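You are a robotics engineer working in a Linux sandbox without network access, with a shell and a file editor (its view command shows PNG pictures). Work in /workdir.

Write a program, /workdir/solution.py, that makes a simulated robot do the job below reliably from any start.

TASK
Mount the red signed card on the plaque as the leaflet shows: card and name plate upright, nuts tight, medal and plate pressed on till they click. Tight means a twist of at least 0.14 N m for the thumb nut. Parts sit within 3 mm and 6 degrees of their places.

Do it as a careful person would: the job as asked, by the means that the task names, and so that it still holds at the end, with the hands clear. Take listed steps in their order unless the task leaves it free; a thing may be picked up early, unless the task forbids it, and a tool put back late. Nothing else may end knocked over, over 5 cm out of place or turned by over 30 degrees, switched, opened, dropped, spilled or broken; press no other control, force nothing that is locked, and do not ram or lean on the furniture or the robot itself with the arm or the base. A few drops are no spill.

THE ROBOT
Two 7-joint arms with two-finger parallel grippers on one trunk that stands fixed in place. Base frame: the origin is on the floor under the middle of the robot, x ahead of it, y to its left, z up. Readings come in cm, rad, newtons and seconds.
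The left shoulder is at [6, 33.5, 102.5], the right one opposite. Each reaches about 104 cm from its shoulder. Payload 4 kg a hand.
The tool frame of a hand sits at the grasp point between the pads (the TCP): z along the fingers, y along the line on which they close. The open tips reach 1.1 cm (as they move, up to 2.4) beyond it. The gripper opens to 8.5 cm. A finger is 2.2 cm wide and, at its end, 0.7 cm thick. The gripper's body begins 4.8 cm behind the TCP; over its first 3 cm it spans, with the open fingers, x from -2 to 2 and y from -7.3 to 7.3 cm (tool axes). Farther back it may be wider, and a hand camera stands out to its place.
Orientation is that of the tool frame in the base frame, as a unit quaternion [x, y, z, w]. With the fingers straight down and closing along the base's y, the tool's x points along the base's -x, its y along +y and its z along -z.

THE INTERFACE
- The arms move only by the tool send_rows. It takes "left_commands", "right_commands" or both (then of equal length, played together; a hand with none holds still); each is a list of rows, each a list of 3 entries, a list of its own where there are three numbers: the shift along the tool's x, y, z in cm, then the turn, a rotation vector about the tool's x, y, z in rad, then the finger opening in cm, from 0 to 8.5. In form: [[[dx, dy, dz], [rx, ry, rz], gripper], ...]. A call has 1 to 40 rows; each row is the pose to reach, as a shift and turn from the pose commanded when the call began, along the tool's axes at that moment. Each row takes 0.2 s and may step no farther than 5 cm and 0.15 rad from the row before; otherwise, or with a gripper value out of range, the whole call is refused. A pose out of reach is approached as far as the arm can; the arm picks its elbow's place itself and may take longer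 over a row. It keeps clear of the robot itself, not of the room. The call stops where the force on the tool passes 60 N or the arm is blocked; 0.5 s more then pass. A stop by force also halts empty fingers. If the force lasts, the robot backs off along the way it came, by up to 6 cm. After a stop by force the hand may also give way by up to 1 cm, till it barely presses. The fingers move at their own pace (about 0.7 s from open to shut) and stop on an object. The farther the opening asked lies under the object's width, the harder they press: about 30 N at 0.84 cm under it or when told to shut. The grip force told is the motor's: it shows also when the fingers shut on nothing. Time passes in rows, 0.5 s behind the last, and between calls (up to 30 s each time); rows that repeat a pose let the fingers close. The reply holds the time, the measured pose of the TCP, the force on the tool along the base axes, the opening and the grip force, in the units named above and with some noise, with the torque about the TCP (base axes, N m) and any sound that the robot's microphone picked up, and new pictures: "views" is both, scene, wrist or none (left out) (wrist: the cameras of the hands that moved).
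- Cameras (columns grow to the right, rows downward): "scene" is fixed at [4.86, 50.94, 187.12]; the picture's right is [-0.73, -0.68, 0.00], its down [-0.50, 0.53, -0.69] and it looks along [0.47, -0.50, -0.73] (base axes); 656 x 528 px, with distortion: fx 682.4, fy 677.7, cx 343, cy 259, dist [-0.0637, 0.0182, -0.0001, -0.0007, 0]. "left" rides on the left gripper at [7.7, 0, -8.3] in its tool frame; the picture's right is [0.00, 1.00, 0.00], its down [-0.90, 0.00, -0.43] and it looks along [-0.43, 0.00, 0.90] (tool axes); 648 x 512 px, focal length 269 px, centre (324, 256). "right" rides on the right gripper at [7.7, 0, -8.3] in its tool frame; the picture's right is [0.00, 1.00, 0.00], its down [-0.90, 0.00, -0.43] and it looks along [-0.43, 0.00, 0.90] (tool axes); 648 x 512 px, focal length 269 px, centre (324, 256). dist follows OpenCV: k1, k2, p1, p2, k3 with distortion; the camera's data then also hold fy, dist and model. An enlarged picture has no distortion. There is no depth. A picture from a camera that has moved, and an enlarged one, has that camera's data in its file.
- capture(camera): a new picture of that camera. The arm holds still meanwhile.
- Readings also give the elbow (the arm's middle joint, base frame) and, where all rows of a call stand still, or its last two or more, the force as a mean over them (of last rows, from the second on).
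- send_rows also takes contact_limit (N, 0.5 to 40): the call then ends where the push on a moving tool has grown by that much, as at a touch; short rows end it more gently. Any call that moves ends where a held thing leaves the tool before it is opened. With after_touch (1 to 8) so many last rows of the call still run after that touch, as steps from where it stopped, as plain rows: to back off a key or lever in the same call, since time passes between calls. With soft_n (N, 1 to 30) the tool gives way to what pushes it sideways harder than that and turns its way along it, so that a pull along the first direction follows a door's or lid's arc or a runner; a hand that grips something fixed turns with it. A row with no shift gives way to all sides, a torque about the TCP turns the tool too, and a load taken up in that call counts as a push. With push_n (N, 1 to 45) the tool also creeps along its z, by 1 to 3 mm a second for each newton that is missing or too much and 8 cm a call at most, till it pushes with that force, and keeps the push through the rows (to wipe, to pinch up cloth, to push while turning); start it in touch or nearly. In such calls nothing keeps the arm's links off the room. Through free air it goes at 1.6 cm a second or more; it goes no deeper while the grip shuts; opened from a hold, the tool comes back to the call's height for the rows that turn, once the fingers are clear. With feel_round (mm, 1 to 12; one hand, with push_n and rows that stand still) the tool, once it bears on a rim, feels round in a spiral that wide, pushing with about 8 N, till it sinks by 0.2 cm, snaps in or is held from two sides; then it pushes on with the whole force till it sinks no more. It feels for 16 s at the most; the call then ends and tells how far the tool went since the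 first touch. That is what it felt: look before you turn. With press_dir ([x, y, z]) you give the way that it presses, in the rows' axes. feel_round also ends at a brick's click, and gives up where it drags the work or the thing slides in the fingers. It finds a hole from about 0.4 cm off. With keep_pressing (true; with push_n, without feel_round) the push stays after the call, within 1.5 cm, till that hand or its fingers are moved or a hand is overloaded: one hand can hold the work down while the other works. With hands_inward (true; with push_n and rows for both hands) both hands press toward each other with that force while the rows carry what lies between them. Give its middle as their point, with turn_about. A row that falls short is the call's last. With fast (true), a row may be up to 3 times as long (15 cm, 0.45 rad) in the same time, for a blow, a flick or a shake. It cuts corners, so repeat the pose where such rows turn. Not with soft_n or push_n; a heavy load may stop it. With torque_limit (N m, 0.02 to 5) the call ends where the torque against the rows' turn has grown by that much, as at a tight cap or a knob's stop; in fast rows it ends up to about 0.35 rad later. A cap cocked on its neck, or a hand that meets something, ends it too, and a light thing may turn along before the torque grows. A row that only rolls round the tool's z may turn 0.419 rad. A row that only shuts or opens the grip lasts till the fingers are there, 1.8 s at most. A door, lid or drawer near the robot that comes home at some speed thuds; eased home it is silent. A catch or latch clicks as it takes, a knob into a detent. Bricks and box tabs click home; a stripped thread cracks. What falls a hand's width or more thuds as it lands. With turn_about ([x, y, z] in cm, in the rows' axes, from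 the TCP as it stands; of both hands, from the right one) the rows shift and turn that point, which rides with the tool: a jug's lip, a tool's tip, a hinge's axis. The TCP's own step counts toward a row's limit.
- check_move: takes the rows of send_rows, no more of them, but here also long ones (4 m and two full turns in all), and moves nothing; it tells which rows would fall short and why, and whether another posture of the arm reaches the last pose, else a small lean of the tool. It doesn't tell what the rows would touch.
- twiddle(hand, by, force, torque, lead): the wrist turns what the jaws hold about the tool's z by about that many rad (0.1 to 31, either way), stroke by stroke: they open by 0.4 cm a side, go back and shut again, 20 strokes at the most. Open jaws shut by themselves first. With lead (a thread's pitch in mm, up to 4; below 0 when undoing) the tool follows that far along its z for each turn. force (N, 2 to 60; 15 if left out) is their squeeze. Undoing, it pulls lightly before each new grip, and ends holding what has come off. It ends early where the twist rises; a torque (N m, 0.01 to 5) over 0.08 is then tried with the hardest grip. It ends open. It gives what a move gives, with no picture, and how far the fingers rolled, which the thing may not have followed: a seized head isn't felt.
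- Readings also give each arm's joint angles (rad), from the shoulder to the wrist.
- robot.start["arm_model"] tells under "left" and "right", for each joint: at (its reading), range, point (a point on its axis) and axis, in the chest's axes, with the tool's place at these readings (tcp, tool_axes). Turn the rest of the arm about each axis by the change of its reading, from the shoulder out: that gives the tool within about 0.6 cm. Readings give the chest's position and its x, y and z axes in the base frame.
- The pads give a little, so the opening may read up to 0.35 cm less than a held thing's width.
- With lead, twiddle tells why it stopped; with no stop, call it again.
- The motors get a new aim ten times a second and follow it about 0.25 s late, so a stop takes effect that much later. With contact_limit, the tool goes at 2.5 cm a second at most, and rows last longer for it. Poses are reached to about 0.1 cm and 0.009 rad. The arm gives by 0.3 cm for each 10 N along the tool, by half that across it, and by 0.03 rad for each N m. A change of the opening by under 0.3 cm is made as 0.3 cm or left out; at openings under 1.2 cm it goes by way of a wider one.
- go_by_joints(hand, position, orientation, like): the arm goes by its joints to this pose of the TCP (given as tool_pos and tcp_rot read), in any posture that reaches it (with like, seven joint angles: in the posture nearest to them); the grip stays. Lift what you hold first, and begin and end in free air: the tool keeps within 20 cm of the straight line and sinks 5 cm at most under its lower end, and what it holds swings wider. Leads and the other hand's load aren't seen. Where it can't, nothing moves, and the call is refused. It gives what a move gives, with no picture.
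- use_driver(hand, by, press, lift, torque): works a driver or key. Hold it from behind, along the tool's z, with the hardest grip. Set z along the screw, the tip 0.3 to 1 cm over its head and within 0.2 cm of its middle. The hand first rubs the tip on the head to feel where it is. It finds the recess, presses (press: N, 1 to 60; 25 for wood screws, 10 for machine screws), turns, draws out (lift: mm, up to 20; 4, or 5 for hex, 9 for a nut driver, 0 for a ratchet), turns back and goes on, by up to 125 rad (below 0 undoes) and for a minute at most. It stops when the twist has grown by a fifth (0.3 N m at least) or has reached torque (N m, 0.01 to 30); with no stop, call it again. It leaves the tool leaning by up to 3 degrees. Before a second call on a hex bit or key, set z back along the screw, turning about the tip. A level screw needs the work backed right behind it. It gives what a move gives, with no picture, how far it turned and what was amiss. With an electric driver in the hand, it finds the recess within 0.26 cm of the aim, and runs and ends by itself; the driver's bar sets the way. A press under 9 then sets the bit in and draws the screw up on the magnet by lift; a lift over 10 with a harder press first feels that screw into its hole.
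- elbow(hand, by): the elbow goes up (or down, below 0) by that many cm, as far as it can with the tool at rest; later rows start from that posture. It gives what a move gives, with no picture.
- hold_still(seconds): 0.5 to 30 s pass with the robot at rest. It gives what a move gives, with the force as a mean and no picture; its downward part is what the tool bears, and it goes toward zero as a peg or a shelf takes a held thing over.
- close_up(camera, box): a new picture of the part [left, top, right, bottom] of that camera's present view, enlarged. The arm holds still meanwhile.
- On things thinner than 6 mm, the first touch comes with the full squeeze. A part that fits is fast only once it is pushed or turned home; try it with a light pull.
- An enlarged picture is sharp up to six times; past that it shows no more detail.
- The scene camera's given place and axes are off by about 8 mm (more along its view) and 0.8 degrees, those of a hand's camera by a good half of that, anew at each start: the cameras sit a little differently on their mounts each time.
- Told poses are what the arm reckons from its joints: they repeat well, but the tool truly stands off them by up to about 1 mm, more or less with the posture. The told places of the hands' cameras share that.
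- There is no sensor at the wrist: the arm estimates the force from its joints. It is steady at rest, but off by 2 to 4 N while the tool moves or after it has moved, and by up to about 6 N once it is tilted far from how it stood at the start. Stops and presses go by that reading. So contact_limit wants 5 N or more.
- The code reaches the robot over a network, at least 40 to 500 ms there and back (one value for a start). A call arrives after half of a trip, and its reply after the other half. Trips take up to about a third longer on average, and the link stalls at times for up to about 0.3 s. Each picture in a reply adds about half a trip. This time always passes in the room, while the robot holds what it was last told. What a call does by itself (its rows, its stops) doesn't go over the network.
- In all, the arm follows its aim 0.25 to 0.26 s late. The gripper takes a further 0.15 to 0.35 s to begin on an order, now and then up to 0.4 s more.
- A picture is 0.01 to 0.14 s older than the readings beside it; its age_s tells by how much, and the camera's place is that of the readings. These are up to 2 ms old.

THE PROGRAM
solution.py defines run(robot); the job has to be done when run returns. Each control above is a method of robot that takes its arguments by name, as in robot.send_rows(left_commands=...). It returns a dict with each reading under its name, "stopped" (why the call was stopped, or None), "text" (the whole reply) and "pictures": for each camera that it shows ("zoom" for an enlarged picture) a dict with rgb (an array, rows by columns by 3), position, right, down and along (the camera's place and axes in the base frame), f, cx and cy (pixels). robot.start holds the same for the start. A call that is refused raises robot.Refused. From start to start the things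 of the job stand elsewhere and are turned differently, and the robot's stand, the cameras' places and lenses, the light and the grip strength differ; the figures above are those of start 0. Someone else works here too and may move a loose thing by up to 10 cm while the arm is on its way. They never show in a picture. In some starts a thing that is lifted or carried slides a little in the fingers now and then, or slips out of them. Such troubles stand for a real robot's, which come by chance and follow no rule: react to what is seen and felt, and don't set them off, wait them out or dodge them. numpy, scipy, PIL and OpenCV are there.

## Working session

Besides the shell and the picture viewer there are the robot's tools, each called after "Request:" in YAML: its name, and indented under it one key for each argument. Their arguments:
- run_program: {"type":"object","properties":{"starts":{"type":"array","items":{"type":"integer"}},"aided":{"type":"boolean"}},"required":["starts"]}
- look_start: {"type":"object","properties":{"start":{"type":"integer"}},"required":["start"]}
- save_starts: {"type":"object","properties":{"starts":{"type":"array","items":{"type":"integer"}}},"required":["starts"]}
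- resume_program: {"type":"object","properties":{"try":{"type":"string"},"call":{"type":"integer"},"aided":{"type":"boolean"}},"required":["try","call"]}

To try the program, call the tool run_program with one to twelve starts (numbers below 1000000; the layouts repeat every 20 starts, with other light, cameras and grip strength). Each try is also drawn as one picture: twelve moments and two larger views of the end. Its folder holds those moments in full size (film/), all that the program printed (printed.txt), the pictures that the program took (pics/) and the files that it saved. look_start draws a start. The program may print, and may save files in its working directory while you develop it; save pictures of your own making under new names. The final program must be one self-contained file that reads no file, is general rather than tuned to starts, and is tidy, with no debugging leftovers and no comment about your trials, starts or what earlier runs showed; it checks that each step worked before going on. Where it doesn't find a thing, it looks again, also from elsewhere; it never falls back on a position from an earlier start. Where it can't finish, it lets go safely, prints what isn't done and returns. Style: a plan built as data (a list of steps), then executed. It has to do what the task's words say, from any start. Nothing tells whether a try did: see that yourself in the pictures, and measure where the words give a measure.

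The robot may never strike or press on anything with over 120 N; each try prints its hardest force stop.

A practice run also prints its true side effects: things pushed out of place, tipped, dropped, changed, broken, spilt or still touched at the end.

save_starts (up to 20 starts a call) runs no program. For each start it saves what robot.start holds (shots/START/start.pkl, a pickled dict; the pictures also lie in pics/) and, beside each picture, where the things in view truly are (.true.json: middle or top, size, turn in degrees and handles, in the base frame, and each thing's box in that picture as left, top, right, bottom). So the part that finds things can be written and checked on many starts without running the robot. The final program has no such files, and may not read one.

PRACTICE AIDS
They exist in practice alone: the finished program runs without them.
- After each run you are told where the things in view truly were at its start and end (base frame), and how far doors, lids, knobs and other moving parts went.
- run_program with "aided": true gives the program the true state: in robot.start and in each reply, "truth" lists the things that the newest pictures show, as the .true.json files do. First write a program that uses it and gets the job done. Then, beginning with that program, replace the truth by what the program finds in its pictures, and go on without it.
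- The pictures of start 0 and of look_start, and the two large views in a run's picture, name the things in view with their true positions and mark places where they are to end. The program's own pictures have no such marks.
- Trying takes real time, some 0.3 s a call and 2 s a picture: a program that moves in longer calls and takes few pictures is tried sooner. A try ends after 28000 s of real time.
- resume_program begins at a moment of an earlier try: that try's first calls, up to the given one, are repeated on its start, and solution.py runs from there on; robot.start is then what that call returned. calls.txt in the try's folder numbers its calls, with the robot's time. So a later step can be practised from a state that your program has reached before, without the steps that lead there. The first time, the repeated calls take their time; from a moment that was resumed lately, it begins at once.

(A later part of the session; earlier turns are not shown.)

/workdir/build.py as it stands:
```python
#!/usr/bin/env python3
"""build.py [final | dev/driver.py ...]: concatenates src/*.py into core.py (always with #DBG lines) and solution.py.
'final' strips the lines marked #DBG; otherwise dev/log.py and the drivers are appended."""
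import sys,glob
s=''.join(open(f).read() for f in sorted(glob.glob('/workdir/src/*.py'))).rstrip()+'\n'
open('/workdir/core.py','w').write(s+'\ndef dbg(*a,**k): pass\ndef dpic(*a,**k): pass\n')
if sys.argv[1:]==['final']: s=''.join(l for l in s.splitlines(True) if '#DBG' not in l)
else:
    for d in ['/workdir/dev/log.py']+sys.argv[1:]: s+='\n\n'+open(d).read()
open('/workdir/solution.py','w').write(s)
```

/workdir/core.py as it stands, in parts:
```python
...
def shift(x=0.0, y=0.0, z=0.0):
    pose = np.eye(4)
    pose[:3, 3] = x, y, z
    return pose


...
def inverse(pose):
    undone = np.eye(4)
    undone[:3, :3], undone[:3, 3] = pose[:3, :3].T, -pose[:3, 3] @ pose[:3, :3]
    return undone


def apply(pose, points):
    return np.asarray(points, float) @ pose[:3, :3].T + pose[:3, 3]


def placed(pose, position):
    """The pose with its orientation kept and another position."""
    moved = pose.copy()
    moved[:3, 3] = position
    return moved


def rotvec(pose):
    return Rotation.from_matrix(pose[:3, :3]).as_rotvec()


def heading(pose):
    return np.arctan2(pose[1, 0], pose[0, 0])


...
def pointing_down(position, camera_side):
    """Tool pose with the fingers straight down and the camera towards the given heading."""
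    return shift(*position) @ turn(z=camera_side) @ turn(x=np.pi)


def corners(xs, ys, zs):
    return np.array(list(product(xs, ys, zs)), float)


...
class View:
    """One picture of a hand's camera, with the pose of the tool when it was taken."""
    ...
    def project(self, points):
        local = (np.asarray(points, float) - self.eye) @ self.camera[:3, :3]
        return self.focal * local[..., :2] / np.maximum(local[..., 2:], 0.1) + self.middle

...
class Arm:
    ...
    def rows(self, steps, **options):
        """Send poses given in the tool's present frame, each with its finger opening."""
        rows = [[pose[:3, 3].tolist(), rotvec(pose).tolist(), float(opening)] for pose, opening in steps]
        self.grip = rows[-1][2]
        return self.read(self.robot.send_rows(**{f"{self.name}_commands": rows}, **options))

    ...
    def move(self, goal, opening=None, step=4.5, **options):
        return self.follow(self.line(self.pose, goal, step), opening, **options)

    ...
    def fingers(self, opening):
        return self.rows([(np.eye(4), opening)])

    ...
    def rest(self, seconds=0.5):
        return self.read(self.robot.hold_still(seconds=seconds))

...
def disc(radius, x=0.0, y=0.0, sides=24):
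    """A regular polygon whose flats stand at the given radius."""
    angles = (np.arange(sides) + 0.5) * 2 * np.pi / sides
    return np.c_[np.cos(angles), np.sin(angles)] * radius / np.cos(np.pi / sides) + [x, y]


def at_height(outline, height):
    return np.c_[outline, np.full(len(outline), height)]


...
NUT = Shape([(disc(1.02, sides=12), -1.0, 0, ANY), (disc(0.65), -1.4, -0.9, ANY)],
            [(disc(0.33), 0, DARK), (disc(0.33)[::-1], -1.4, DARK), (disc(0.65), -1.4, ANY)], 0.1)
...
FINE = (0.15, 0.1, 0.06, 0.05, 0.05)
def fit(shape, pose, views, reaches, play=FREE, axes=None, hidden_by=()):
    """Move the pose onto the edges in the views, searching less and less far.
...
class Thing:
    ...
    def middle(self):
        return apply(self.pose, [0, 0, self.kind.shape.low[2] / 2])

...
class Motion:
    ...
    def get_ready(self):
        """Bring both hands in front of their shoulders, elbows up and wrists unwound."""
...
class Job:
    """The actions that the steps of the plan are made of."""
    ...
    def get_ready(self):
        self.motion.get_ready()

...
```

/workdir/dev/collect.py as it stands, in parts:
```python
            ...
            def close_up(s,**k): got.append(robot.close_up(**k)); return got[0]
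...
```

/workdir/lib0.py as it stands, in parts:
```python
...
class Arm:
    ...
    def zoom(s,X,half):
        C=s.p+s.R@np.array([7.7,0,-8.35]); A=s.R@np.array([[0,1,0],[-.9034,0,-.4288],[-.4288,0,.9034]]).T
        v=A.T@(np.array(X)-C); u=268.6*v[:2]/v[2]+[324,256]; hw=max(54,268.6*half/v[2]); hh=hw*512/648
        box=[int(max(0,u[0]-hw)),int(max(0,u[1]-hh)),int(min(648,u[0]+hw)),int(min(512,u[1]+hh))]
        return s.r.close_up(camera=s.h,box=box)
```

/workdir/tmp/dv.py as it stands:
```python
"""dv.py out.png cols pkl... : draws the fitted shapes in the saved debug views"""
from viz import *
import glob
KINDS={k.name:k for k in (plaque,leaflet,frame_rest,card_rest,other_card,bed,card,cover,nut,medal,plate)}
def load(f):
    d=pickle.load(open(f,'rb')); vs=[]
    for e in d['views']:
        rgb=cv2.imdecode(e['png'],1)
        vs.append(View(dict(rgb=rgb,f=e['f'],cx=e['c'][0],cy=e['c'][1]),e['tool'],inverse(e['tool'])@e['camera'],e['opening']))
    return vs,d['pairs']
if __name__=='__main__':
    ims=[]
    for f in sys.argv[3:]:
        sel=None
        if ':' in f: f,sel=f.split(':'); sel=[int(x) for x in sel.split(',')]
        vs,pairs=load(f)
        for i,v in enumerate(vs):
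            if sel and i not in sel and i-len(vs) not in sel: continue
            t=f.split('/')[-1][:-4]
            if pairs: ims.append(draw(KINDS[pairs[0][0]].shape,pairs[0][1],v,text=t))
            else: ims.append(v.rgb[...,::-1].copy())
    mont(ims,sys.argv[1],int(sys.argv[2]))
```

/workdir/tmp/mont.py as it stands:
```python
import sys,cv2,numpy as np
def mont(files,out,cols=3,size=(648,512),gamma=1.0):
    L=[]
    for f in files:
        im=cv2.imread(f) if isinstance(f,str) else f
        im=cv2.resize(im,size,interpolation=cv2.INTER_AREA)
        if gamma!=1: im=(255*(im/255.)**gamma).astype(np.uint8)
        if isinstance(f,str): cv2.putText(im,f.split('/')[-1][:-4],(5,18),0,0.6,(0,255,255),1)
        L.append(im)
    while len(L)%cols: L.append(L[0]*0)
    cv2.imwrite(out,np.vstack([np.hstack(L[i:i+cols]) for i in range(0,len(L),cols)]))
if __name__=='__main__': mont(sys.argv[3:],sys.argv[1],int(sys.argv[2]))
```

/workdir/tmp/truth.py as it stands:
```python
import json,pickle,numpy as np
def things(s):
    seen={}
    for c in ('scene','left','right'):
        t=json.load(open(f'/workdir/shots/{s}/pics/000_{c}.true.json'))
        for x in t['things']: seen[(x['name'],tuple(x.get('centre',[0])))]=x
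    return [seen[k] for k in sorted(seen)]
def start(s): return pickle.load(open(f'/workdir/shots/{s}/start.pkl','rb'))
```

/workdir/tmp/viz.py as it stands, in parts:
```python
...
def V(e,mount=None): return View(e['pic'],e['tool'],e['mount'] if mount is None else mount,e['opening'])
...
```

```bash
cd /workdir/tmp && cat > t1.py <<'EOF'
from dv import *
import json,os
R='../runs/012_start60'
J={int(os.path.basename(f)[:3]):json.load(open(f)) for f in glob.glob(R+'/pics/*zoom.json')}
def cam(j):
    c=placed(np.eye(4),j['position']); c[:3,:3]=Rotation.from_matrix(np.c_[j['right'],j['down'],j['along']]).as_matrix(); return c
for f in sorted(glob.glob(R+'/dbg/*.pkl'))[:24]:
    vs,p=load(f)
    for v in vs:
        k=min(J,key=lambda k:np.linalg.norm(J[k]['position']-v.eye)+abs(J[k]['f']-v.focal)+abs(J[k]['cx']-v.middle[0]))
        m=inverse(v.tool)@cam(J[k])
        print(os.path.basename(f)[:22].ljust(22),k,m[:3,3],np.degrees(rotvec(m)),J[k]['age_s'],v.tool[:3,3])
EOF
python3 t1.py | head -40
```

```text
0015_overview.pkl      7 [ 7.651 -0.069 -8.378] [-19.9   -19.876  88.357] 0.038 [ 34.76  33.44 129.65]
0015_overview.pkl      11 [ 7.62  -0.032 -8.377] [-19.805 -20.027  88.305] 0.029 [ 34.84  11.44 129.53]
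0015_overview.pkl      15 [ 7.753 -0.011 -8.357] [-19.844 -20.012  88.442] 0.017 [ 34.94 -33.52 129.66]
0015_overview.pkl      19 [ 7.761  0.01  -8.351] [-19.821 -20.     88.304] 0.018 [ 34.99 -11.42 129.64]
0062_inspect_plaque.pk 73 [ 7.742 -0.015 -8.37 ] [-19.871 -19.883  88.329] 0.029 [ 41.22  -9.   123.57]
0062_inspect_plaque.pk 76 [ 7.73   0.001 -8.359] [-19.871 -19.962  88.37 ] 0.046 [ 35.13   2.95 123.45]
0076_overview.pkl      81 [ 7.66  -0.038 -8.351] [-19.982 -19.996  88.391] 0.028 [ 35.25  33.58 129.31]
0076_overview.pkl      84 [ 7.647 -0.001 -8.365] [-19.811 -20.036  88.423] 0.035 [ 35.19  11.63 129.3 ]
0076_overview.pkl      89 [ 7.754 -0.028 -8.34 ] [-19.925 -19.912  88.332] 0.023 [ 35.4  -33.   129.82]
0076_overview.pkl      92 [ 7.732 -0.041 -8.341] [-19.948 -20.038  88.333] 0.034 [ 35.41 -11.03 129.85]
0082_inspect_red_card. 96 [ 7.749  0.031 -8.34 ] [-19.883 -20.128  88.323] 0.036 [ 37.45 -22.64 119.48]
0082_inspect_red_card. 99 [ 7.725 -0.036 -8.369] [-19.832 -20.006  88.299] 0.037 [ 37.24 -33.57 119.47]
0088_inspect_blue_card 103 [ 7.743 -0.019 -8.346] [-19.766 -20.011  88.257] 0.028 [ 37.8  -23.81 119.47]
0088_inspect_blue_card 106 [ 7.737  0.007 -8.358] [-19.865 -19.984  88.374] 0.029 [ 35.8  -13.05 119.53]
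0094_inspect_medal.pkl 110 [ 7.735 -0.    -8.368] [-19.814 -19.936  88.296] 0.027 [ 23.53 -13.48 116.74]
0094_inspect_medal.pkl 113 [ 7.764 -0.009 -8.332] [-19.972 -20.029  88.403] 0.028 [ 25.92 -22.7  116.72]
0100_inspect_name_plat 117 [ 7.716 -0.03  -8.343] [-19.896 -19.987  88.3  ] 0.026 [ 29.5  -32.83 117.52]
0100_inspect_name_plat 120 [ 7.768 -0.002 -8.339] [-19.872 -20.007  88.343] 0.027 [ 26.76 -42.49 117.5 ]
0107_inspect_cover.pkl 125 [ 7.647 -0.018 -8.389] [-19.819 -20.065  88.393] 0.026 [ 39.12  33.   120.48]
0107_inspect_cover.pkl 128 [ 7.642 -0.043 -8.365] [-19.833 -20.06   88.356] 0.036 [ 36.19  21.77 120.5 ]
0113_inspect_card_bed. 132 [ 7.622  0.036 -8.302] [-19.907 -20.113  88.411] 0.025 [ 40.42  23.43 121.16]
0113_inspect_card_bed. 135 [ 7.645 -0.001 -8.362] [-19.789 -20.122  88.305] 0.045 [ 35.35  12.8  121.1 ]
0119_inspect_thumb_nut 138 [ 7.652  0.02  -8.367] [-19.799 -20.122  88.303] 0.017 [ 27.99  20.34 115.34]
0119_inspect_thumb_nut 142 [ 7.63  -0.005 -8.348] [-19.937 -20.042  88.377] 0.027 [ 22.59  12.72 115.31]
0125_inspect_thumb_nut 145 [ 7.641 -0.001 -8.365] [-19.898 -20.069  88.342] 0.035 [ 29.19  12.83 115.42]
0125_inspect_thumb_nut 148 [ 7.616  0.006 -8.386] [-19.81  -20.048  88.422] 0.036 [ 23.04   5.84 115.32]
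0131_inspect_thumb_nut 152 [ 7.682 -0.018 -8.326] [-19.914 -20.07   88.328] 0.031 [ 23.56  29.2  115.37]
0131_inspect_thumb_nut 155 [ 7.597 -0.018 -8.376] [-19.827 -19.93   88.388] 0.018 [ 25.3   38.32 115.38]
0137_inspect_thumb_nut 158 [ 7.615 -0.021 -8.368] [-19.827 -19.997  88.363] 0.023 [ 42.02  38.   115.44]
0137_inspect_thumb_nut 161 [ 7.622 -0.012 -8.354] [-19.819 -20.019  88.351] 0.043 [ 40.78  28.76 115.35]
0146_confirm_card_bed. 132 [ 7.622  0.036 -8.302] [-19.907 -20.113  88.411] 0.025 [ 40.42  23.43 121.16]
0146_confirm_card_bed. 135 [ 7.645 -0.001 -8.362] [-19.789 -20.122  88.305] 0.045 [ 35.35  12.8  121.1 ]
0146_confirm_card_bed. 171 [ 7.637 -0.031 -8.328] [-19.902 -19.986  88.292] 0.023 [56.61  9.86 98.97]
0157_hold_card_bed.pkl 183 [ 7.67  -0.032 -8.306] [-19.946 -20.045  88.337] 0.022 [56.52  9.8  99.16]
0160_hold_card_bed.pkl 186 [ 7.636 -0.023 -8.348] [-19.876 -19.958  88.323] 0.036 [ 56.52  -3.83 100.98]
0162_confirm_plaque.pk 165 [ 7.646  0.009 -8.358] [-19.911 -20.05   88.328] 0.041 [ 42.72   5.82 123.12]
0162_confirm_plaque.pk 168 [ 7.626  0.021 -8.368] [-19.874 -19.974  88.376] 0.029 [ 34.38  -4.45 123.08]
0162_confirm_plaque.pk 188 [ 7.626 -0.023 -8.337] [-19.88  -19.966  88.321] 0.027 [ 56.53  -3.83 100.98]
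0172_hold_card_bed.pkl 199 [ 7.614 -0.029 -8.325] [-19.847 -20.007  88.265] 0.043 [ 56.67  -3.87 100.94]
0174_confirm_plaque.pk 165 [ 7.646  0.009 -8.358] [-19.911 -20.05   88.328] 0.041 [ 42.72   5.82 123.12]
```

```bash
cd /workdir && cat > dev/exp1.py <<'EOF'
def _run(robot):
    job=Job(robot); job.motion.get_ready(); arm=job.motion.arms[0]
    d=pickle.load(open('/workdir/runs/012_start60/dbg/0119_inspect_thumb_nut.pkl','rb'))
    A,B=[v['tool'] for v in d['views']]
    pt=np.array([43.4,8.2,94.5]); out=[]
    def shot(tag,pts=None,rest=True):
        r=arm.rest() if rest else arm.reply
        whole=View(arm.lens,arm.pose,arm.mount,arm.opening)
        pixels=np.clip(whole.project(pt+at_height(disc(3),0) if pts is None else pts),0,whole.size); low,high=pixels.min(0),pixels.max(0)
        size=whole.size*np.clip(((high-low)/whole.size).max(),1/6,1); low=np.clip((low+high-size)/2,0,whole.size-size)
        p=robot.close_up(camera='left',box=[int(v) for v in (*low,*(low+size))])['pictures']['zoom']
        out.append(dict(tag=tag,pic=p,tool=arm.pose,mount=arm.mount,opening=arm.opening,joints=arm.joints,clock=r['clock'],text=r['text'],q=r['left_tcp_rot'],pos=r['left_tool_pos']))
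    for tag,P,n in (('A',A,7),('B',B,7),('A2',A,3)):
        arm.move(P); shot(tag,rest=False)
        for i in range(n): shot(tag)
    AB=(B-A)[:3,3]
    for s in list(np.linspace(-.4,1.4,10))+list(np.linspace(1.2,-.4,9)):
        arm.move(shift(*AB*s)@A); shot('s%.1f'%s)
    arm.move(pointing_down([36,12,104],0.0))
    for o in (8.5,7,6.3,5,3.6,2,0):
        arm.fingers(o); shot('f%.1f'%o,apply(arm.pose,corners((-1.5,1.5),(-o/2-1.5,o/2+1.5),(0,2.5))))
    pickle.dump(out,open('exp.pkl','wb'))
EOF
./build.py dev/exp1.py && sed -n 1,60p dev/collect.py | grep -n "rest\|hold\|def " 
```

```text
5:def run(robot):
14:    def rec(a,tag,pts=None):
18:            def close_up(s,**k): got.append(robot.close_up(**k)); return got[0]
19:            def capture(s,**k): got.append(robot.capture(**k)); return got[0]
20:        a.rest(); a.robot=Pr(); a.look(pts); a.robot=robot; r=got[0]; p=list(r['pictures'].values())[0]
22:    def go(a,goal):
```

Request:
run_program:
  starts: [60]

```text
start 60: the program ran to its end; ended at 98 s after 121 calls; force stops 0; side effects: none; picture: runs/013_start60/film.png
truly, at the start (base frame, cm): walnut plaque middle [56.6, -8.1, 95.3], turned -89.0 degrees; card bed middle [56.5, 9.8, 95.6], turned -90.0 degrees; signed card middle [56.0, -34.5, 95.1], turned -89.0 degrees; acrylic cover middle [56.5, 20.2, 95.3], turned -90.0 degrees; thumb nut middle [60.6, 26.6, 93.7], turned 81.0 degrees; thumb nut middle [43.5, 26.7, 93.7], turned -90.0 degrees; thumb nut middle [43.6, 8.2, 93.8], turned -44.0 degrees; thumb nut middle [44.1, 0.7, 93.7], turned -173.0 degrees; football medal middle [43.4, -23.2, 94.6], turned -150.0 degrees; name plate middle [47.0, -45.1, 93.7], turned 6.0 degrees; parts rest middle [54.1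, 15.0, 94.0], turned -90.0 degrees; signed card middle [55.7, -24.1, 95.1], turned -89.0 degrees; parts rest middle [51.9, -29.4, 94.0], turned -89.0 degrees; third cabinet shallow drawer middle [56.3, -5.7, 81.3], slid to 0.0 (shut 0.0, open 32.0); card plaque leaflet middle [76.2, -3.6, 106.3], turned -90.0 degrees
truly, at the end (base frame, cm): walnut plaque middle [56.6, -8.1, 95.3], turned -89.0 degrees; card bed middle [56.5, 9.8, 95.6], turned -90.0 degrees; signed card middle [56.0, -34.5, 95.1], turned -89.0 degrees; acrylic cover middle [56.5, 20.2, 95.3], turned -90.0 degrees; thumb nut middle [60.6, 26.6, 93.7], turned 81.0 degrees; thumb nut middle [43.5, 26.7, 93.7], turned -90.0 degrees; thumb nut middle [43.6, 8.2, 93.8], turned -44.0 degrees; thumb nut middle [44.1, 0.7, 93.7], turned -173.0 degrees; football medal middle [43.4, -23.2, 94.6], turned -150.0 degrees; name plate middle [47.0, -45.1, 93.7], turned 6.0 degrees; parts rest middle [54.1, 15.0, 94.0], turned -90.0 degrees; third cabinet shallow drawer middle [56.3, -5.7, 81.3], slid to 0.0 (shut 0.0, open 32.0); parts rest middle [51.9, -29.4, 94.0], turned -89.0 degrees; signed card middle [55.7, -24.1, 95.1], turned -89.0 degrees; third cabinet tool drawer middle [56.1, -5.7, 72.9], slid to 0.0 (shut 0.0, open 32.0); light tent button middle [34.7, -73.5, 113.0], slid to -0.0 (shut 0.0, open 0.2)
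truly, parts that move: third cabinet shallow drawer slides from 0 (shut) to 320 (open) mm: 0 at the start, 0 to 0 on the way, 0 at the end; light tent button slides from 0 (shut) to 2 (open) mm: -0 at the start, -0 to -0 on the way, -0 at the end; third cabinet tool drawer slides from 0 (shut) to 320 (open) mm: 0 at the start, 0 to 0 on the way, 0 at the end
```

```bash
cd /workdir/tmp && cat > t2.py <<'EOF'
from dv import *
E=pickle.load(open('../runs/013_start60/exp.pkl','rb'))
vs,p=load('../runs/012_start60/dbg/0119_inspect_thumb_nut.pkl'); M=inverse(vs[0].tool)@vs[0].camera; P=p[0][1]
print(E[1]['text'][:900]); print(E[1]['q'],E[1]['pos'],E[1]['pic']['position'],E[1]['pic']['right'])
def cam(j):
    c=placed(np.eye(4),j['position']); c[:3,:3]=Rotation.from_matrix(np.c_[j['right'],j['down'],j['along']]).as_matrix(); return c
corr=inverse(E[0]['mount'])@M
P0=shift(0.15,-0.05,-0.33)@P
for e in E:
    if e['tag'][0]=='f': continue
    v=V(e,M); f=fit(NUT,P0,[v],(0.3,0.2,*FINE),(1,1,1e-4,1e-4,1e-4,1e-4))
    v2=View(e['pic'],cam(e['pic'])@inverse(e['mount']),M,8.5); f2=fit(NUT,P0,[v2],(0.3,0.2,*FINE),(1,1,1e-4,1e-4,1e-4,1e-4))
    print(e['tag'].ljust(5),'%.1f'%e['clock'],e['tool'][:3,3],'byTool',f.pose[:2,3],'byCam',f2.pose[:2,3],'%.2f'%f.score,e['joints'])
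EOF
python3 t2.py
```

```text
clock: 19.5
left_tool_pos: [28.03, 20.3, 115.32]
left_tcp_rot: [0.942, -0.287, 0.167, 0.054]
left_wrist_force: [1.2, 1.2, 0.5]
left_mean force: [1.07, 1.23, 0.59]
left_wrist_torque: [0.02, 0.24, -0.09]
left_opening: 8.51
left_grasp_force: 0.0
left_joint angles: [0.222, -0.405, -0.113, 1.869, -0.141, 1.337, 0.269]
left_elbow: [-10.1, 37.2, 141.11]
right_tool_pos: [27.31, -33.39, 119.49]
right_tcp_rot: [1.0, 0.002, 0.0, -0.001]
right_wrist_force: [1.4, 1.0, 2.6]
right_mean force: [1.45, 1.02, 2.61]
right_wrist_torque: [-0.21, 0.3, -0.04]
right_opening: 8.51
right_grasp_force: 0.0
right_joint angles: [0.031, -0.225, 0.04, 1.574, 0.007, 1.792, 0.012]
right_elbow: [-3.4, -33.79, 143.5]
chest position: [-0.01, -0.0, 102.49]
chest axes: [[1.0, 0.0, 0.0], [0.0, 1.0, 0.0], [0.0, 0.0, 1.0]]
[0.942, -0.287, 0.167, 0.054] [28.03, 20.3, 115.32] [ 31.6   17.95 125.81] [-0.559 -0.829  0.003]
A     18.2 [ 28.03  20.28 115.3 ] byTool [43.442  8.291] byCam [43.486  8.335] 0.74 [ 0.22  -0.403 -0.117  1.868 -0.14   1.337  0.267]
A     19.5 [ 28.03  20.3  115.32] byTool [43.445  8.209] byCam [43.468  8.352] 0.73 [ 0.222 -0.405 -0.113  1.869 -0.141  1.337  0.269]
A     20.7 [ 28.03  20.3  115.31] byTool [43.444  8.211] byCam [43.464  8.352] 0.74 [ 0.222 -0.405 -0.113  1.869 -0.141  1.337  0.269]
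A     21.9 [ 28.03  20.3  115.31] byTool [43.446  8.21 ] byCam [43.466  8.353] 0.73 [ 0.222 -0.405 -0.113  1.869 -0.141  1.337  0.269]
A     23.1 [ 28.03  20.3  115.31] byTool [43.446  8.209] byCam [43.466  8.352] 0.74 [ 0.222 -0.405 -0.113  1.869 -0.141  1.337  0.269]
A     24.3 [ 28.03  20.3  115.31] byTool [43.445  8.21 ] byCam [43.466  8.352] 0.74 [ 0.222 -0.405 -0.113  1.869 -0.141  1.337  0.269]
A     25.5 [ 28.03  20.3  115.31] byTool [43.445  8.21 ] byCam [43.466  8.352] 0.73 [ 0.222 -0.405 -0.113  1.869 -0.141  1.337  0.269]
A     26.7 [ 28.03  20.3  115.31] byTool [43.444  8.211] byCam [43.463  8.352] 0.74 [ 0.222 -0.405 -0.113  1.869 -0.141  1.337  0.269]
B     28.0 [ 22.62  12.72 115.31] byTool [43.51   8.309] byCam [43.507  8.367] 0.79 [ 0.18  -0.435 -0.44   1.84  -0.169  1.347 -0.003]
B     29.3 [ 22.62  12.72 115.28] byTool [43.445  8.217] byCam [43.514  8.356] 0.79 [ 0.183 -0.435 -0.433  1.841 -0.173  1.346  0.002]
B     30.5 [ 22.62  12.72 115.29] byTool [43.446  8.215] byCam [43.516  8.365] 0.78 [ 0.183 -0.435 -0.433  1.841 -0.173  1.346  0.002]
B     31.7 [ 22.62  12.72 115.29] byTool [43.445  8.212] byCam [43.513  8.363] 0.79 [ 0.183 -0.435 -0.433  1.841 -0.173  1.346  0.002]
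B     32.9 [ 22.62  12.72 115.29] byTool [43.447  8.216] byCam [43.514  8.356] 0.78 [ 0.183 -0.435 -0.433  1.841 -0.173  1.346  0.002]
B     34.1 [ 22.62  12.72 115.29] byTool [43.447  8.216] byCam [43.515  8.357] 0.79 [ 0.183 -0.435 -0.433  1.841 -0.173  1.346  0.002]
B     35.3 [ 22.62  12.72 115.29] byTool [43.446  8.212] byCam [43.513  8.362] 0.79 [ 0.183 -0.435 -0.433  1.841 -0.173  1.346  0.002]
B     36.5 [ 22.62  12.72 115.29] byTool [43.445  8.213] byCam [43.513  8.364] 0.79 [ 0.183 -0.435 -0.433  1.841 -0.173  1.346  0.002]
A2    37.8 [ 28.    20.36 115.33] byTool [43.359  8.201] byCam [43.502  8.388] 0.74 [ 0.208 -0.407 -0.119  1.869 -0.145  1.339  0.283]
A2    39.0 [ 27.98  20.33 115.36] byTool [43.425  8.207] byCam [43.455  8.385] 0.74 [ 0.206 -0.407 -0.126  1.868 -0.141  1.337  0.278]
A2    40.2 [ 27.98  20.33 115.35] byTool [43.428  8.209] byCam [43.461  8.384] 0.73 [ 0.206 -0.407 -0.126  1.868 -0.141  1.337  0.278]
A2    41.4 [ 27.98  20.33 115.35] byTool [43.426  8.21 ] byCam [43.462  8.385] 0.73 [ 0.206 -0.407 -0.126  1.868 -0.141  1.337  0.278]
s-0.4 43.4 [ 30.12  23.43 115.35] byTool [43.438  8.262] byCam [43.465  8.355] 0.74 [ 0.209 -0.38  -0.002  1.861 -0.14   1.335  0.398]
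s-0.2 45.4 [ 29.08  21.82 115.35] byTool [43.414  8.248] byCam [43.472  8.348] 0.73 [ 0.209 -0.393 -0.061  1.866 -0.143  1.337  0.339]
s-0.0 47.5 [ 27.97  20.36 115.34] byTool [43.444  8.174] byCam [43.483  8.331] 0.74 [ 0.209 -0.403 -0.122  1.866 -0.143  1.344  0.278]
s0.2  49.5 [ 26.96  18.79 115.31] byTool [43.426  8.167] byCam [43.46   8.347] 0.77 [ 0.208 -0.412 -0.182  1.866 -0.148  1.342  0.22 ]
s0.4  51.6 [ 25.81  17.3  115.3 ] byTool [43.469  8.243] byCam [43.505  8.353] 0.73 [ 0.206 -0.428 -0.241  1.871 -0.155  1.337  0.162]
s0.6  53.6 [ 24.71  15.77 115.37] byTool [43.48   8.251] byCam [43.516  8.357] 0.76 [ 0.202 -0.435 -0.302  1.862 -0.161  1.34   0.105]
s0.8  55.6 [ 23.7   14.25 115.28] byTool [43.502  8.295] byCam [43.499  8.367] 0.74 [ 0.201 -0.431 -0.361  1.854 -0.168  1.344  0.052]
s1.0  57.7 [ 22.63  12.73 115.26] byTool [43.467  8.288] byCam [43.499  8.364] 0.79 [ 0.195 -0.433 -0.417  1.845 -0.178  1.346 -0.002]
s1.2  59.6 [ 21.46  11.19 115.34] byTool [43.419  8.218] byCam [43.511  8.364] 0.79 [ 0.185 -0.433 -0.492  1.826 -0.176  1.351 -0.065]
s1.4  61.6 [ 20.38   9.69 115.33] byTool [43.428  8.23 ] byCam [43.52   8.401] 0.78 [ 0.175 -0.436 -0.557  1.817 -0.183  1.342 -0.119]
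s1.2  63.6 [ 21.54  11.15 115.26] byTool [43.464  8.234] byCam [43.528  8.405] 0.78 [ 0.185 -0.431 -0.489  1.831 -0.182  1.344 -0.07 ]
s1.0  65.6 [ 22.58  12.75 115.34] byTool [43.457  8.235] byCam [43.52  8.38] 0.79 [ 0.197 -0.433 -0.426  1.841 -0.169  1.347 -0.009]
s0.8  67.6 [ 23.68  14.21 115.34] byTool [43.457  8.206] byCam [43.501  8.381] 0.75 [ 0.204 -0.431 -0.363  1.852 -0.164  1.346  0.045]
s0.6  69.6 [ 24.73  15.76 115.28] byTool [43.428  8.207] byCam [43.49   8.344] 0.78 [ 0.211 -0.429 -0.3    1.862 -0.157  1.342  0.103]
s0.4  71.6 [ 25.83  17.37 115.34] byTool [43.42   8.195] byCam [43.494  8.365] 0.72 [ 0.216 -0.422 -0.227  1.866 -0.157  1.342  0.168]
s0.2  73.6 [ 26.93  18.77 115.36] byTool [43.421  8.215] byCam [43.478  8.352] 0.76 [ 0.213 -0.415 -0.183  1.866 -0.143  1.34   0.206]
s-0.0 75.5 [ 28.02  20.28 115.29] byTool [43.437  8.25 ] byCam [43.465  8.354] 0.74 [ 0.22  -0.405 -0.12   1.869 -0.138  1.337  0.272]
s-0.2 77.5 [ 29.03  21.94 115.42] byTool [43.402  8.252] byCam [43.478  8.348] 0.72 [ 0.222 -0.4   -0.047  1.869 -0.143  1.333  0.34 ]
s-0.4 79.5 [ 30.19  23.39 115.28] byTool [43.391  8.25 ] byCam [43.447  8.354] 0.73 [ 0.222 -0.375  0.005  1.859 -0.136  1.333  0.394]
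```

```bash
cd /workdir/tmp && cat > t3.py <<'EOF'
from dv import *
import json,os
R='../runs/012_start60'
J={int(os.path.basename(f)[:3]):json.load(open(f)) for f in glob.glob(R+'/pics/*zoom.json')}
def cam(j):
    c=placed(np.eye(4),j['position']); c[:3,:3]=Rotation.from_matrix(np.c_[j['right'],j['down'],j['along']]).as_matrix(); return c
E=pickle.load(open('../runs/013_start60/exp.pkl','rb'))
m0=E[0]['mount']; print('start mount',m0[:3,3],np.degrees(rotvec(m0)))
ms=[inverse(e['tool'])@cam(e['pic']) for e in E]
for e,m in list(zip(E,ms))[::3]: print(e['tag'],m[:3,3],np.degrees(rotvec(m)))
vs,p=load(R+'/dbg/0119_inspect_thumb_nut.pkl'); P=p[0][1]; P0=shift(0.15,-0.05,-0.33)@P; M=inverse(vs[0].tool)@vs[0].camera
for v in vs:
    k=min(J,key=lambda k:np.linalg.norm(J[k]['position']-v.eye)+abs(J[k]['f']-v.focal)+abs(J[k]['cx']-v.middle[0]))
    f=fit(NUT,P0,[v],(0.3,0.2,*FINE),(1,1,1e-4,1e-4,1e-4,1e-4))
    v2=View(dict(rgb=v.rgb,f=v.focal,cx=v.middle[0],cy=v.middle[1]),cam(J[k])@inverse(m0),M,8.5)
    f2=fit(NUT,P0,[v2],(0.3,0.2,*FINE),(1,1,1e-4,1e-4,1e-4,1e-4))
    print(k,J[k],v.tool[:3,3],f.pose[:3,3],f2.pose[:3,3],f.score)
for i in (1,9): print({k:v for k,v in E[i]['pic'].items() if k!='rgb'})
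EOF
python3 t3.py
```

```text
start mount [ 7.757  0.    -8.365] [-20.176 -19.972  88.305]
A [ 7.628  0.014 -8.406] [-19.871 -19.938  88.452]
A [ 7.638  0.017 -8.377] [-19.872 -20.117  88.417]
A [ 7.638  0.017 -8.377] [-19.872 -20.117  88.417]
B [ 7.644  0.009 -8.389] [-19.877 -20.072  88.31 ]
B [ 7.64   0.009 -8.379] [-19.87  -20.071  88.312]
B [ 7.635  0.001 -8.381] [-19.87  -20.071  88.312]
A2 [ 7.626 -0.036 -8.373] [-19.905 -20.071  88.365]
s-0.2 [ 7.655 -0.028 -8.384] [-19.927 -19.978  88.356]
s0.4 [ 7.655  0.005 -8.34 ] [-19.908 -20.068  88.399]
s1.0 [ 7.607  0.027 -8.406] [-19.896 -19.972  88.392]
s1.2 [ 7.645 -0.01  -8.362] [-19.886 -20.142  88.368]
s0.6 [ 7.666  0.009 -8.354] [-19.877 -20.135  88.382]
s-0.0 [ 7.621  0.011 -8.384] [-19.874 -20.013  88.395]
f8.5 [ 7.654 -0.059 -8.355] [-19.918 -19.899  88.335]
f5.0 [ 7.664 -0.059 -8.355] [-19.921 -19.901  88.332]
f0.0 [ 7.654 -0.059 -8.345] [-19.921 -19.901  88.337]
138 {'position': [31.54, 17.91, 125.83], 'right': [-0.5615, -0.8275, -0.0024], 'down': [-0.824, 0.559, 0.0926], 'along': [-0.0753, 0.0539, -0.9957], 'f': 1599.0, 'cx': 252.6, 'cy': 1226.4, 'age_s': 0.017} [ 27.99  20.34 115.34] [43.403  8.178 94.52 ] [43.485  8.337 94.52 ] 0.7330134832647444
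142 {'position': [26.11, 10.25, 125.77], 'right': [-0.5675, -0.8234, -0.005], 'down': [-0.82, 0.5646, 0.0943], 'along': [-0.0748, 0.0576, -0.9955], 'f': 1611.5, 'cx': 750.0, 'cy': 1243.0, 'age_s': 0.027} [ 22.59  12.72 115.31] [43.478  8.256 94.52 ] [43.499  8.372 94.52 ] 0.792746348562296
{'position': array([ 31.6 ,  17.95, 125.81]), 'right': array([-0.559, -0.829,  0.003]), 'down': array([-0.826,  0.557,  0.092]), 'along': array([-0.078,  0.049, -0.996]), 'f': 1599.0, 'cx': 258.5, 'cy': 1226.4, 'age_s': 0.035}
{'position': array([ 26.12,  10.21, 125.78]), 'right': array([-0.568, -0.823, -0.008]), 'down': array([-0.82 ,  0.565,  0.095]), 'along': array([-0.073,  0.06 , -0.996]), 'f': 1611.5, 'cx': 762.0, 'cy': 1249.0, 'age_s': 0.027}
```

```bash
cd /workdir/tmp && cat ../dev/collect.py | sed -n 12,54p | cut -c1-220; cat > t4.py <<'EOF'
from viz import *
def cam(j):
    c=placed(np.eye(4),j['position']); c[:3,:3]=Rotation.from_matrix(np.c_[j['right'],j['down'],j['along']]).as_matrix(); return c
A=[]
for s in range(40,52):
    for e in pickle.load(open(f'/workdir/data/d{s}.pkl','rb')): A.append((s,e['arm'],e['tag'],e['tool'],cam(e['pic'])))
ms=np.array([inverse(t)@c for *_,t,c in A]); M=np.eye(4); M[:3,3]=ms[:,:3,3].mean(0); M[:3,:3]=Rotation.from_matrix(ms[:,:3,:3]).mean().as_matrix()
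print(len(A),M)
for s,a,tag,t,c in A:
    if s in (40,):
        t2=c@inverse(M); print(s,a,str(tag)[:14].ljust(14),t[:3,3],'%5.0f'%np.degrees(heading(t)),'base',(t2-t)[:3,3],np.degrees(rotvec(t2@inverse(t))))
EOF
python3 t4.py
```

```text
    for t in get('card plaque leaflet') or [dict(centre=[P[0]+20,P[1]+5,0],yaw=-90)]:
        B.things.append(Thing(NS(shape=LEAFLET),shift(t['centre'][0]-9.65,t['centre'][1],93)@turn(z=np.radians(t['yaw']))@turn(x=LEAFLET_SLOPE)))
    def rec(a,tag,pts=None):
        got=[]
        class Pr:
            Refused=robot.Refused
            def close_up(s,**k): got.append(robot.close_up(**k)); return got[0]
            def capture(s,**k): got.append(robot.capture(**k)); return got[0]
        a.rest(); a.robot=Pr(); a.look(pts); a.robot=robot; r=got[0]; p=list(r['pictures'].values())[0]
        log.append(dict(tag=tag,hand=a.name,tool=a.pose,opening=a.opening,pic=p,mount=a.mount,truth=r.get('truth'),q=a.joints))
    def go(a,goal):
        try: ok=a.follow(B.route(a,goal,8.5))
        except Setback: print('NOROUTE',a.name,np.round(goal[:3,3],1)); return
        if not ok or np.linalg.norm(a.position-goal[:3,3])>0.4: print('SHORT',a.name,np.round(goal[:3,3],1),np.round(a.position-goal[:3,3],1),round(a.posture(goal)[0],1),a.joints,a.reply['stopped'])
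        if abs(a.joints[2])>0.45:
            q=a.joints[2]; a.read(robot.elbow(hand=a.name,by=20))
            if abs(a.joints[2])>0.3: print('elbow',a.name,q,a.joints[2])
    home={h:pointing_down([30,a.side*33,118],0) for h,a in A.items()}
    for h,a in A.items():
        g=placed(a.pose,[min(a.position[0],33),np.clip(a.position[1],-33,33),max(a.position[2],118)])
        if abs(a.position[1])>36: a.move(a.rolled_to(g,np.clip(a.roll,-2.8,2.8)))
        if not a.unwind(home[h]) or np.linalg.norm(a.position-home[h][:3,3])>1: print('HOME',h,a.position,a.reply['stopped'])
    for h,a in A.items():
        for y in(33,11):
            tool=pointing_down([0,0,0],0)@turn(y=.44); tool=placed(tool,np.array([48,a.side*y,137])-tool[:3,:3]@a.mount[:3,3])
            go(a,tool); rec(a,'survey',corners((23,73),(a.side*y-26,a.side*y+26),(93,)))
        t=get('acrylic cover')[0] if h=='left' else min(get('signed card'),key=lambda t:t['centre'][1])
        X=np.array(t['centre']); rad=9 if h=='left' else 7
        base=a.within_reach(pointing_down(X+[0,0,12],0),5)
        for roll,rx,ry,dx,dy in[(-2.1,0,0,0,0),(0,0,0,0,0),(2.1,0,0,0,0),(0,0,.4,-3,0),(0,.3,.15,-3,-5),(0,-.3,.15,-3,5)]:
            g=a.rolled_to(base,roll)@shift(dx,dy,0)@turn(rx,ry,0)
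            go(a,a.within_reach(g)); rec(a,'cal',apply(shift(*X),corners((-rad,rad),(-rad,rad),(0,))))
        names=['card bed','acrylic cover','thumb nut','walnut plaque'] if h=='left' else ['walnut plaque','signed card','football medal','name plate']
        for n in names:
            for t in get(n):
                if n=='signed card' and t['centre'][1]>np.mean([u['centre'][1] for u in get(n)]): continue
                X=np.array(t['centre']); rad=np.linalg.norm(t['size'][:2])/2+1.2; big=rad>5
                for sd in(-1,1):
                    H=17 if not big else 20 if rad<10 else 24
                    go(a,B.vantage(a,X,H,sd*H*.28)); rec(a,(n,tuple(t['centre'])),apply(shift(*X),at_height(disc(rad),0)))
        go(a,home[h])
    print('real',round(time.time()-t0),'clock',a.reply['clock'])
    pickle.dump(log,open(f'/workdir/data/d{s}.pkl','wb'))Traceback (most recent call last):
  File "/workdir/tmp/t4.py", line 6, in <module>
    for e in pickle.load(open(f'/workdir/data/d{s}.pkl','rb')): A.append((s,e['arm'],e['tag'],e['tool'],cam(e['pic'])))
                                                                            ~^^^^^^^
KeyError: 'arm'
```

```bash
cd /workdir/tmp && sed -i "s/e\['arm'\]/e['hand']/" t4.py && python3 t4.py
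```

```text
456 [[ 0.    -0.903 -0.43   7.711]
 [ 1.     0.    -0.    -0.005]
 [ 0.    -0.43   0.903 -8.357]
 [ 0.     0.     0.     1.   ]]
40 left survey         [ 44.61  33.06 126.16]     0 base [ 0.022  0.042 -0.002] [0.05  0.079 0.028]
40 left survey         [ 44.63  10.99 126.15]    -0 base [-0.013  0.092 -0.009] [-0.003 -0.007  0.06 ]
40 left cal            [ 56.37  20.18 107.26]   106 base [0.021 0.065 0.002] [ 0.073  0.001 -0.033]
40 left cal            [ 56.54  20.26 107.3 ]   -15 base [-0.025  0.056 -0.015] [ 0.025 -0.015 -0.034]
40 left cal            [ 56.53  20.16 107.31]  -135 base [ 0.02   0.099 -0.018] [ 0.042 -0.058 -0.053]
40 left cal            [ 53.6   20.95 107.27]   -15 base [ 0.002  0.076 -0.024] [ 0.005  0.07  -0.026]
40 left cal            [ 54.86  25.76 107.34]   -16 base [-0.043  0.091 -0.017] [0.034 0.019 0.053]
40 left cal            [ 52.3   16.2  107.22]   -13 base [-0.007  0.043  0.002] [0.08  0.011 0.004]
40 left ('card bed', ( [ 50.25   6.53 105.24]   -25 base [-0.025  0.057 -0.028] [ 0.06  -0.098  0.003]
40 left ('card bed', ( [ 54.97  16.73 105.14]   -26 base [ 0.002  0.092 -0.024] [0.066 0.014 0.01 ]
40 left ('acrylic cove [ 51.01  15.95 104.81]   -15 base [-0.017  0.075 -0.007] [-0.003  0.02  -0.037]
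40 left ('acrylic cove [ 53.7   26.74 104.88]   -14 base [-0.013  0.046 -0.004] [ 0.032  0.037 -0.066]
40 left ('thumb nut',  [ 38.4   22.9  100.23]   -11 base [-0.023  0.085 -0.01 ] [-0.01   0.009  0.08 ]
40 left ('thumb nut',  [ 40.05  32.17 100.24]   -10 base [-0.002  0.072 -0.028] [ 0.099 -0.018  0.076]
40 left ('thumb nut',  [ 37.4    6.7  100.31]   -34 base [-0.025  0.038 -0.013] [ 0.02   0.066 -0.008]
40 left ('thumb nut',  [ 42.73  14.58 100.29]   -34 base [ 0.016  0.088 -0.011] [0.082 0.053 0.019]
40 left ('thumb nut',  [ 37.75  -0.05 100.33]   -40 base [ 0.022  0.054 -0.02 ] [-0.057 -0.007 -0.11 ]
40 left ('thumb nut',  [ 44.     7.11 100.19]   -41 base [-0.003  0.064 -0.015] [0.086 0.007 0.024]
40 left ('thumb nut',  [ 55.67  22.5  100.27]    -7 base [ 0.003  0.08  -0.026] [ 0.021  0.07  -0.028]
40 left ('thumb nut',  [ 56.95  31.87 100.2 ]    -7 base [-0.021  0.083 -0.016] [0.105 0.04  0.03 ]
40 left ('walnut plaqu [ 48.95 -10.51 108.87]   -39 base [ 0.006  0.095 -0.025] [-0.016  0.004  0.048]
40 left ('walnut plaqu [ 57.56  -0.13 108.75]   -39 base [-0.001  0.078 -0.013] [ 0.069  0.062 -0.059]
40 right survey         [ 44.58 -32.97 126.28]    -0 base [ 0.019 -0.029  0.013] [ 0.037 -0.055  0.048]
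40 right survey         [ 44.56 -10.98 126.06]     0 base [ 0.01  -0.035  0.03 ] [ 0.026 -0.049 -0.009]
40 right cal            [ 55.95 -34.62 107.1 ]   119 base [ 0.046 -0.034  0.029] [-0.039 -0.043  0.039]
40 right cal            [ 55.99 -34.47 107.15]    -1 base [-0.005 -0.021  0.018] [ 0.072 -0.036 -0.058]
40 right cal            [ 56.05 -34.52 107.05]  -122 base [ 0.034 -0.002  0.038] [-0.01  -0.037  0.006]
40 right cal            [ 52.97 -34.43 107.15]    -1 base [ 0.029 -0.02   0.014] [ 0.067 -0.048 -0.022]
40 right cal            [ 53.06 -29.44 107.13]    -3 base [0.023 0.016 0.014] [-0.023  0.05   0.06 ]
40 right cal            [ 52.98 -39.47 107.09]     1 base [-0.019 -0.036  0.029] [ 0.11   0.007 -0.069]
40 right ('walnut plaqu [ 55.86 -16.06 108.83]    26 base [ 0.027 -0.06  -0.006] [ 0.034 -0.057  0.02 ]
40 right ('walnut plaqu [ 49.62  -4.08 108.74]    27 base [ 0.032 -0.023 -0.   ] [ 0.028  0.008 -0.073]
40 right ('signed card' [ 51.57 -40.03 104.5 ]    -1 base [ 0.036 -0.039  0.044] [ 0.065 -0.031  0.093]
40 right ('signed card' [ 51.85 -28.82 104.7 ]    -1 base [ 0.023 -0.039 -0.009] [0.028 0.042 0.016]
40 right ('football med [ 40.49 -28.96 101.02]    15 base [ 0.024 -0.036  0.022] [ 0.057  0.058 -0.015]
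40 right ('football med [ 37.93 -19.78 101.11]    16 base [ 0.037 -0.026  0.01 ] [ 0.042 -0.046  0.016]
40 right ('name plate', [ 41.6  -48.52 100.13]   -16 base [ 0.01  -0.028  0.03 ] [ 0.054 -0.047  0.064]
40 right ('name plate', [ 44.16 -39.36 100.17]   -16 base [ 0.028 -0.02   0.029] [ 0.059 -0.04  -0.013]
```

```bash
cd /workdir
cat > dev/exp2.py <<'EOF'
def _run(robot):
    job=Job(robot); job.motion.get_ready(); arm=job.motion.arms[0]; out=[]; cmd=np.zeros(3)
    def shot(tag):
        p=robot.close_up(camera='left',box=[270,200,378,285])['pictures']['zoom']; p.pop('rgb')
        out.append(dict(tag=tag,pic=p,tool=arm.pose,joints=arm.joints,clock=arm.reply['clock'],cmd=cmd.copy(),F=arm.force))
    def step(tag,d,n=1,**k):
        nonlocal cmd
        cmd=cmd+d
        arm.rows([(shift(*np.array(d)*(i+1)/n),8.5) for i in range(n)],**k); shot(tag); arm.rest(); shot('  rest')
    arm.move(pointing_down([50,-3.8,112],0.0)); arm.move(pointing_down([56.5,-3.8,103],0.0)); shot('start'); arm.rest(); shot('  rest'); arm.rest(2.0); shot('  rest')
    step('zero',[0,0,0])
    for ax in (0,1):
        for s in (.02,.02,.02,.05,.05,-.05,-.05,-.02,-.02,.1,-.1):
            step('d%d %.2f'%(ax,s),np.eye(3)[ax]*s)
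    for i in range(2):
        step('down',[0,0,1.2],10,contact_limit=10); step('up',[0,0,-1.2],2)
    for i in range(2):
        step('down',[0,0,1.2],10); step('up',[0,0,-1.2],2)
    pickle.dump(out,open('exp.pkl','wb'))
EOF
./build.py dev/exp2.py
```

```text
(no output)
```

Request:
run_program:
  starts: [60]

```text
start 60: the program ran to its end; ended at 98 s after 133 calls; force stops 0; side effects: none; picture: runs/014_start60/film.png
truly, at the start (base frame, cm): walnut plaque middle [56.6, -8.1, 95.3], turned -89.0 degrees; card bed middle [56.5, 9.8, 95.6], turned -90.0 degrees; signed card middle [56.0, -34.5, 95.1], turned -89.0 degrees; acrylic cover middle [56.5, 20.2, 95.3], turned -90.0 degrees; thumb nut middle [60.6, 26.6, 93.7], turned 81.0 degrees; thumb nut middle [43.5, 26.7, 93.7], turned -90.0 degrees; thumb nut middle [43.6, 8.2, 93.8], turned -44.0 degrees; thumb nut middle [44.1, 0.7, 93.7], turned -173.0 degrees; football medal middle [43.4, -23.2, 94.6], turned -150.0 degrees; name plate middle [47.0, -45.1, 93.7], turned 6.0 degrees; parts rest middle [54.1, 15.0, 94.0], turned -90.0 degrees; signed card middle [55.7, -24.1, 95.1], turned -89.0 degrees; parts rest middle [51.9, -29.4, 94.0], turned -89.0 degrees; third cabinet shallow drawer middle [56.3, -5.7, 81.3], slid to 0.0 (shut 0.0, open 32.0); card plaque leaflet middle [76.2, -3.6, 106.3], turned -90.0 degrees
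truly, at the end (base frame, cm): walnut plaque middle [56.6, -8.1, 95.3], turned -89.0 degrees; card bed middle [56.5, 9.8, 95.6], turned -90.0 degrees; signed card middle [56.0, -34.5, 95.1], turned -89.0 degrees; acrylic cover middle [56.5, 20.2, 95.3], turned -90.0 degrees; thumb nut middle [60.6, 26.6, 93.7], turned 81.0 degrees; thumb nut middle [43.5, 26.7, 93.7], turned -90.0 degrees; thumb nut middle [43.6, 8.2, 93.8], turned -44.0 degrees; thumb nut middle [44.1, 0.7, 93.7], turned -173.0 degrees; football medal middle [43.4, -23.2, 94.6], turned -150.0 degrees; name plate middle [47.0, -45.1, 93.7], turned 6.0 degrees; card plaque leaflet middle [76.2, -3.6, 106.3], turned -90.0 degrees; parts rest middle [54.1, 15.0, 94.0], turned -90.0 degrees; signed card middle [55.7, -24.1, 95.1], turned -89.0 degrees; third cabinet shallow drawer middle [56.3, -5.7, 81.3], slid to 0.0 (shut 0.0, open 32.0); parts rest middle [51.9, -29.4, 94.0], turned -89.0 degrees; third cabinet tool drawer middle [56.1, -5.7, 72.9], slid to 0.0 (shut 0.0, open 32.0)
truly, parts that move: third cabinet shallow drawer slides from 0 (shut) to 320 (open) mm: 0 at the start, 0 to 0 on the way, 0 at the end; light tent button slides from 0 (shut) to 2 (open) mm: -0 at the start, -0 to -0 on the way, -0 at the end; third cabinet tool drawer slides from 0 (shut) to 320 (open) mm: 0 at the start, 0 to 0 on the way, 0 at the end
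```

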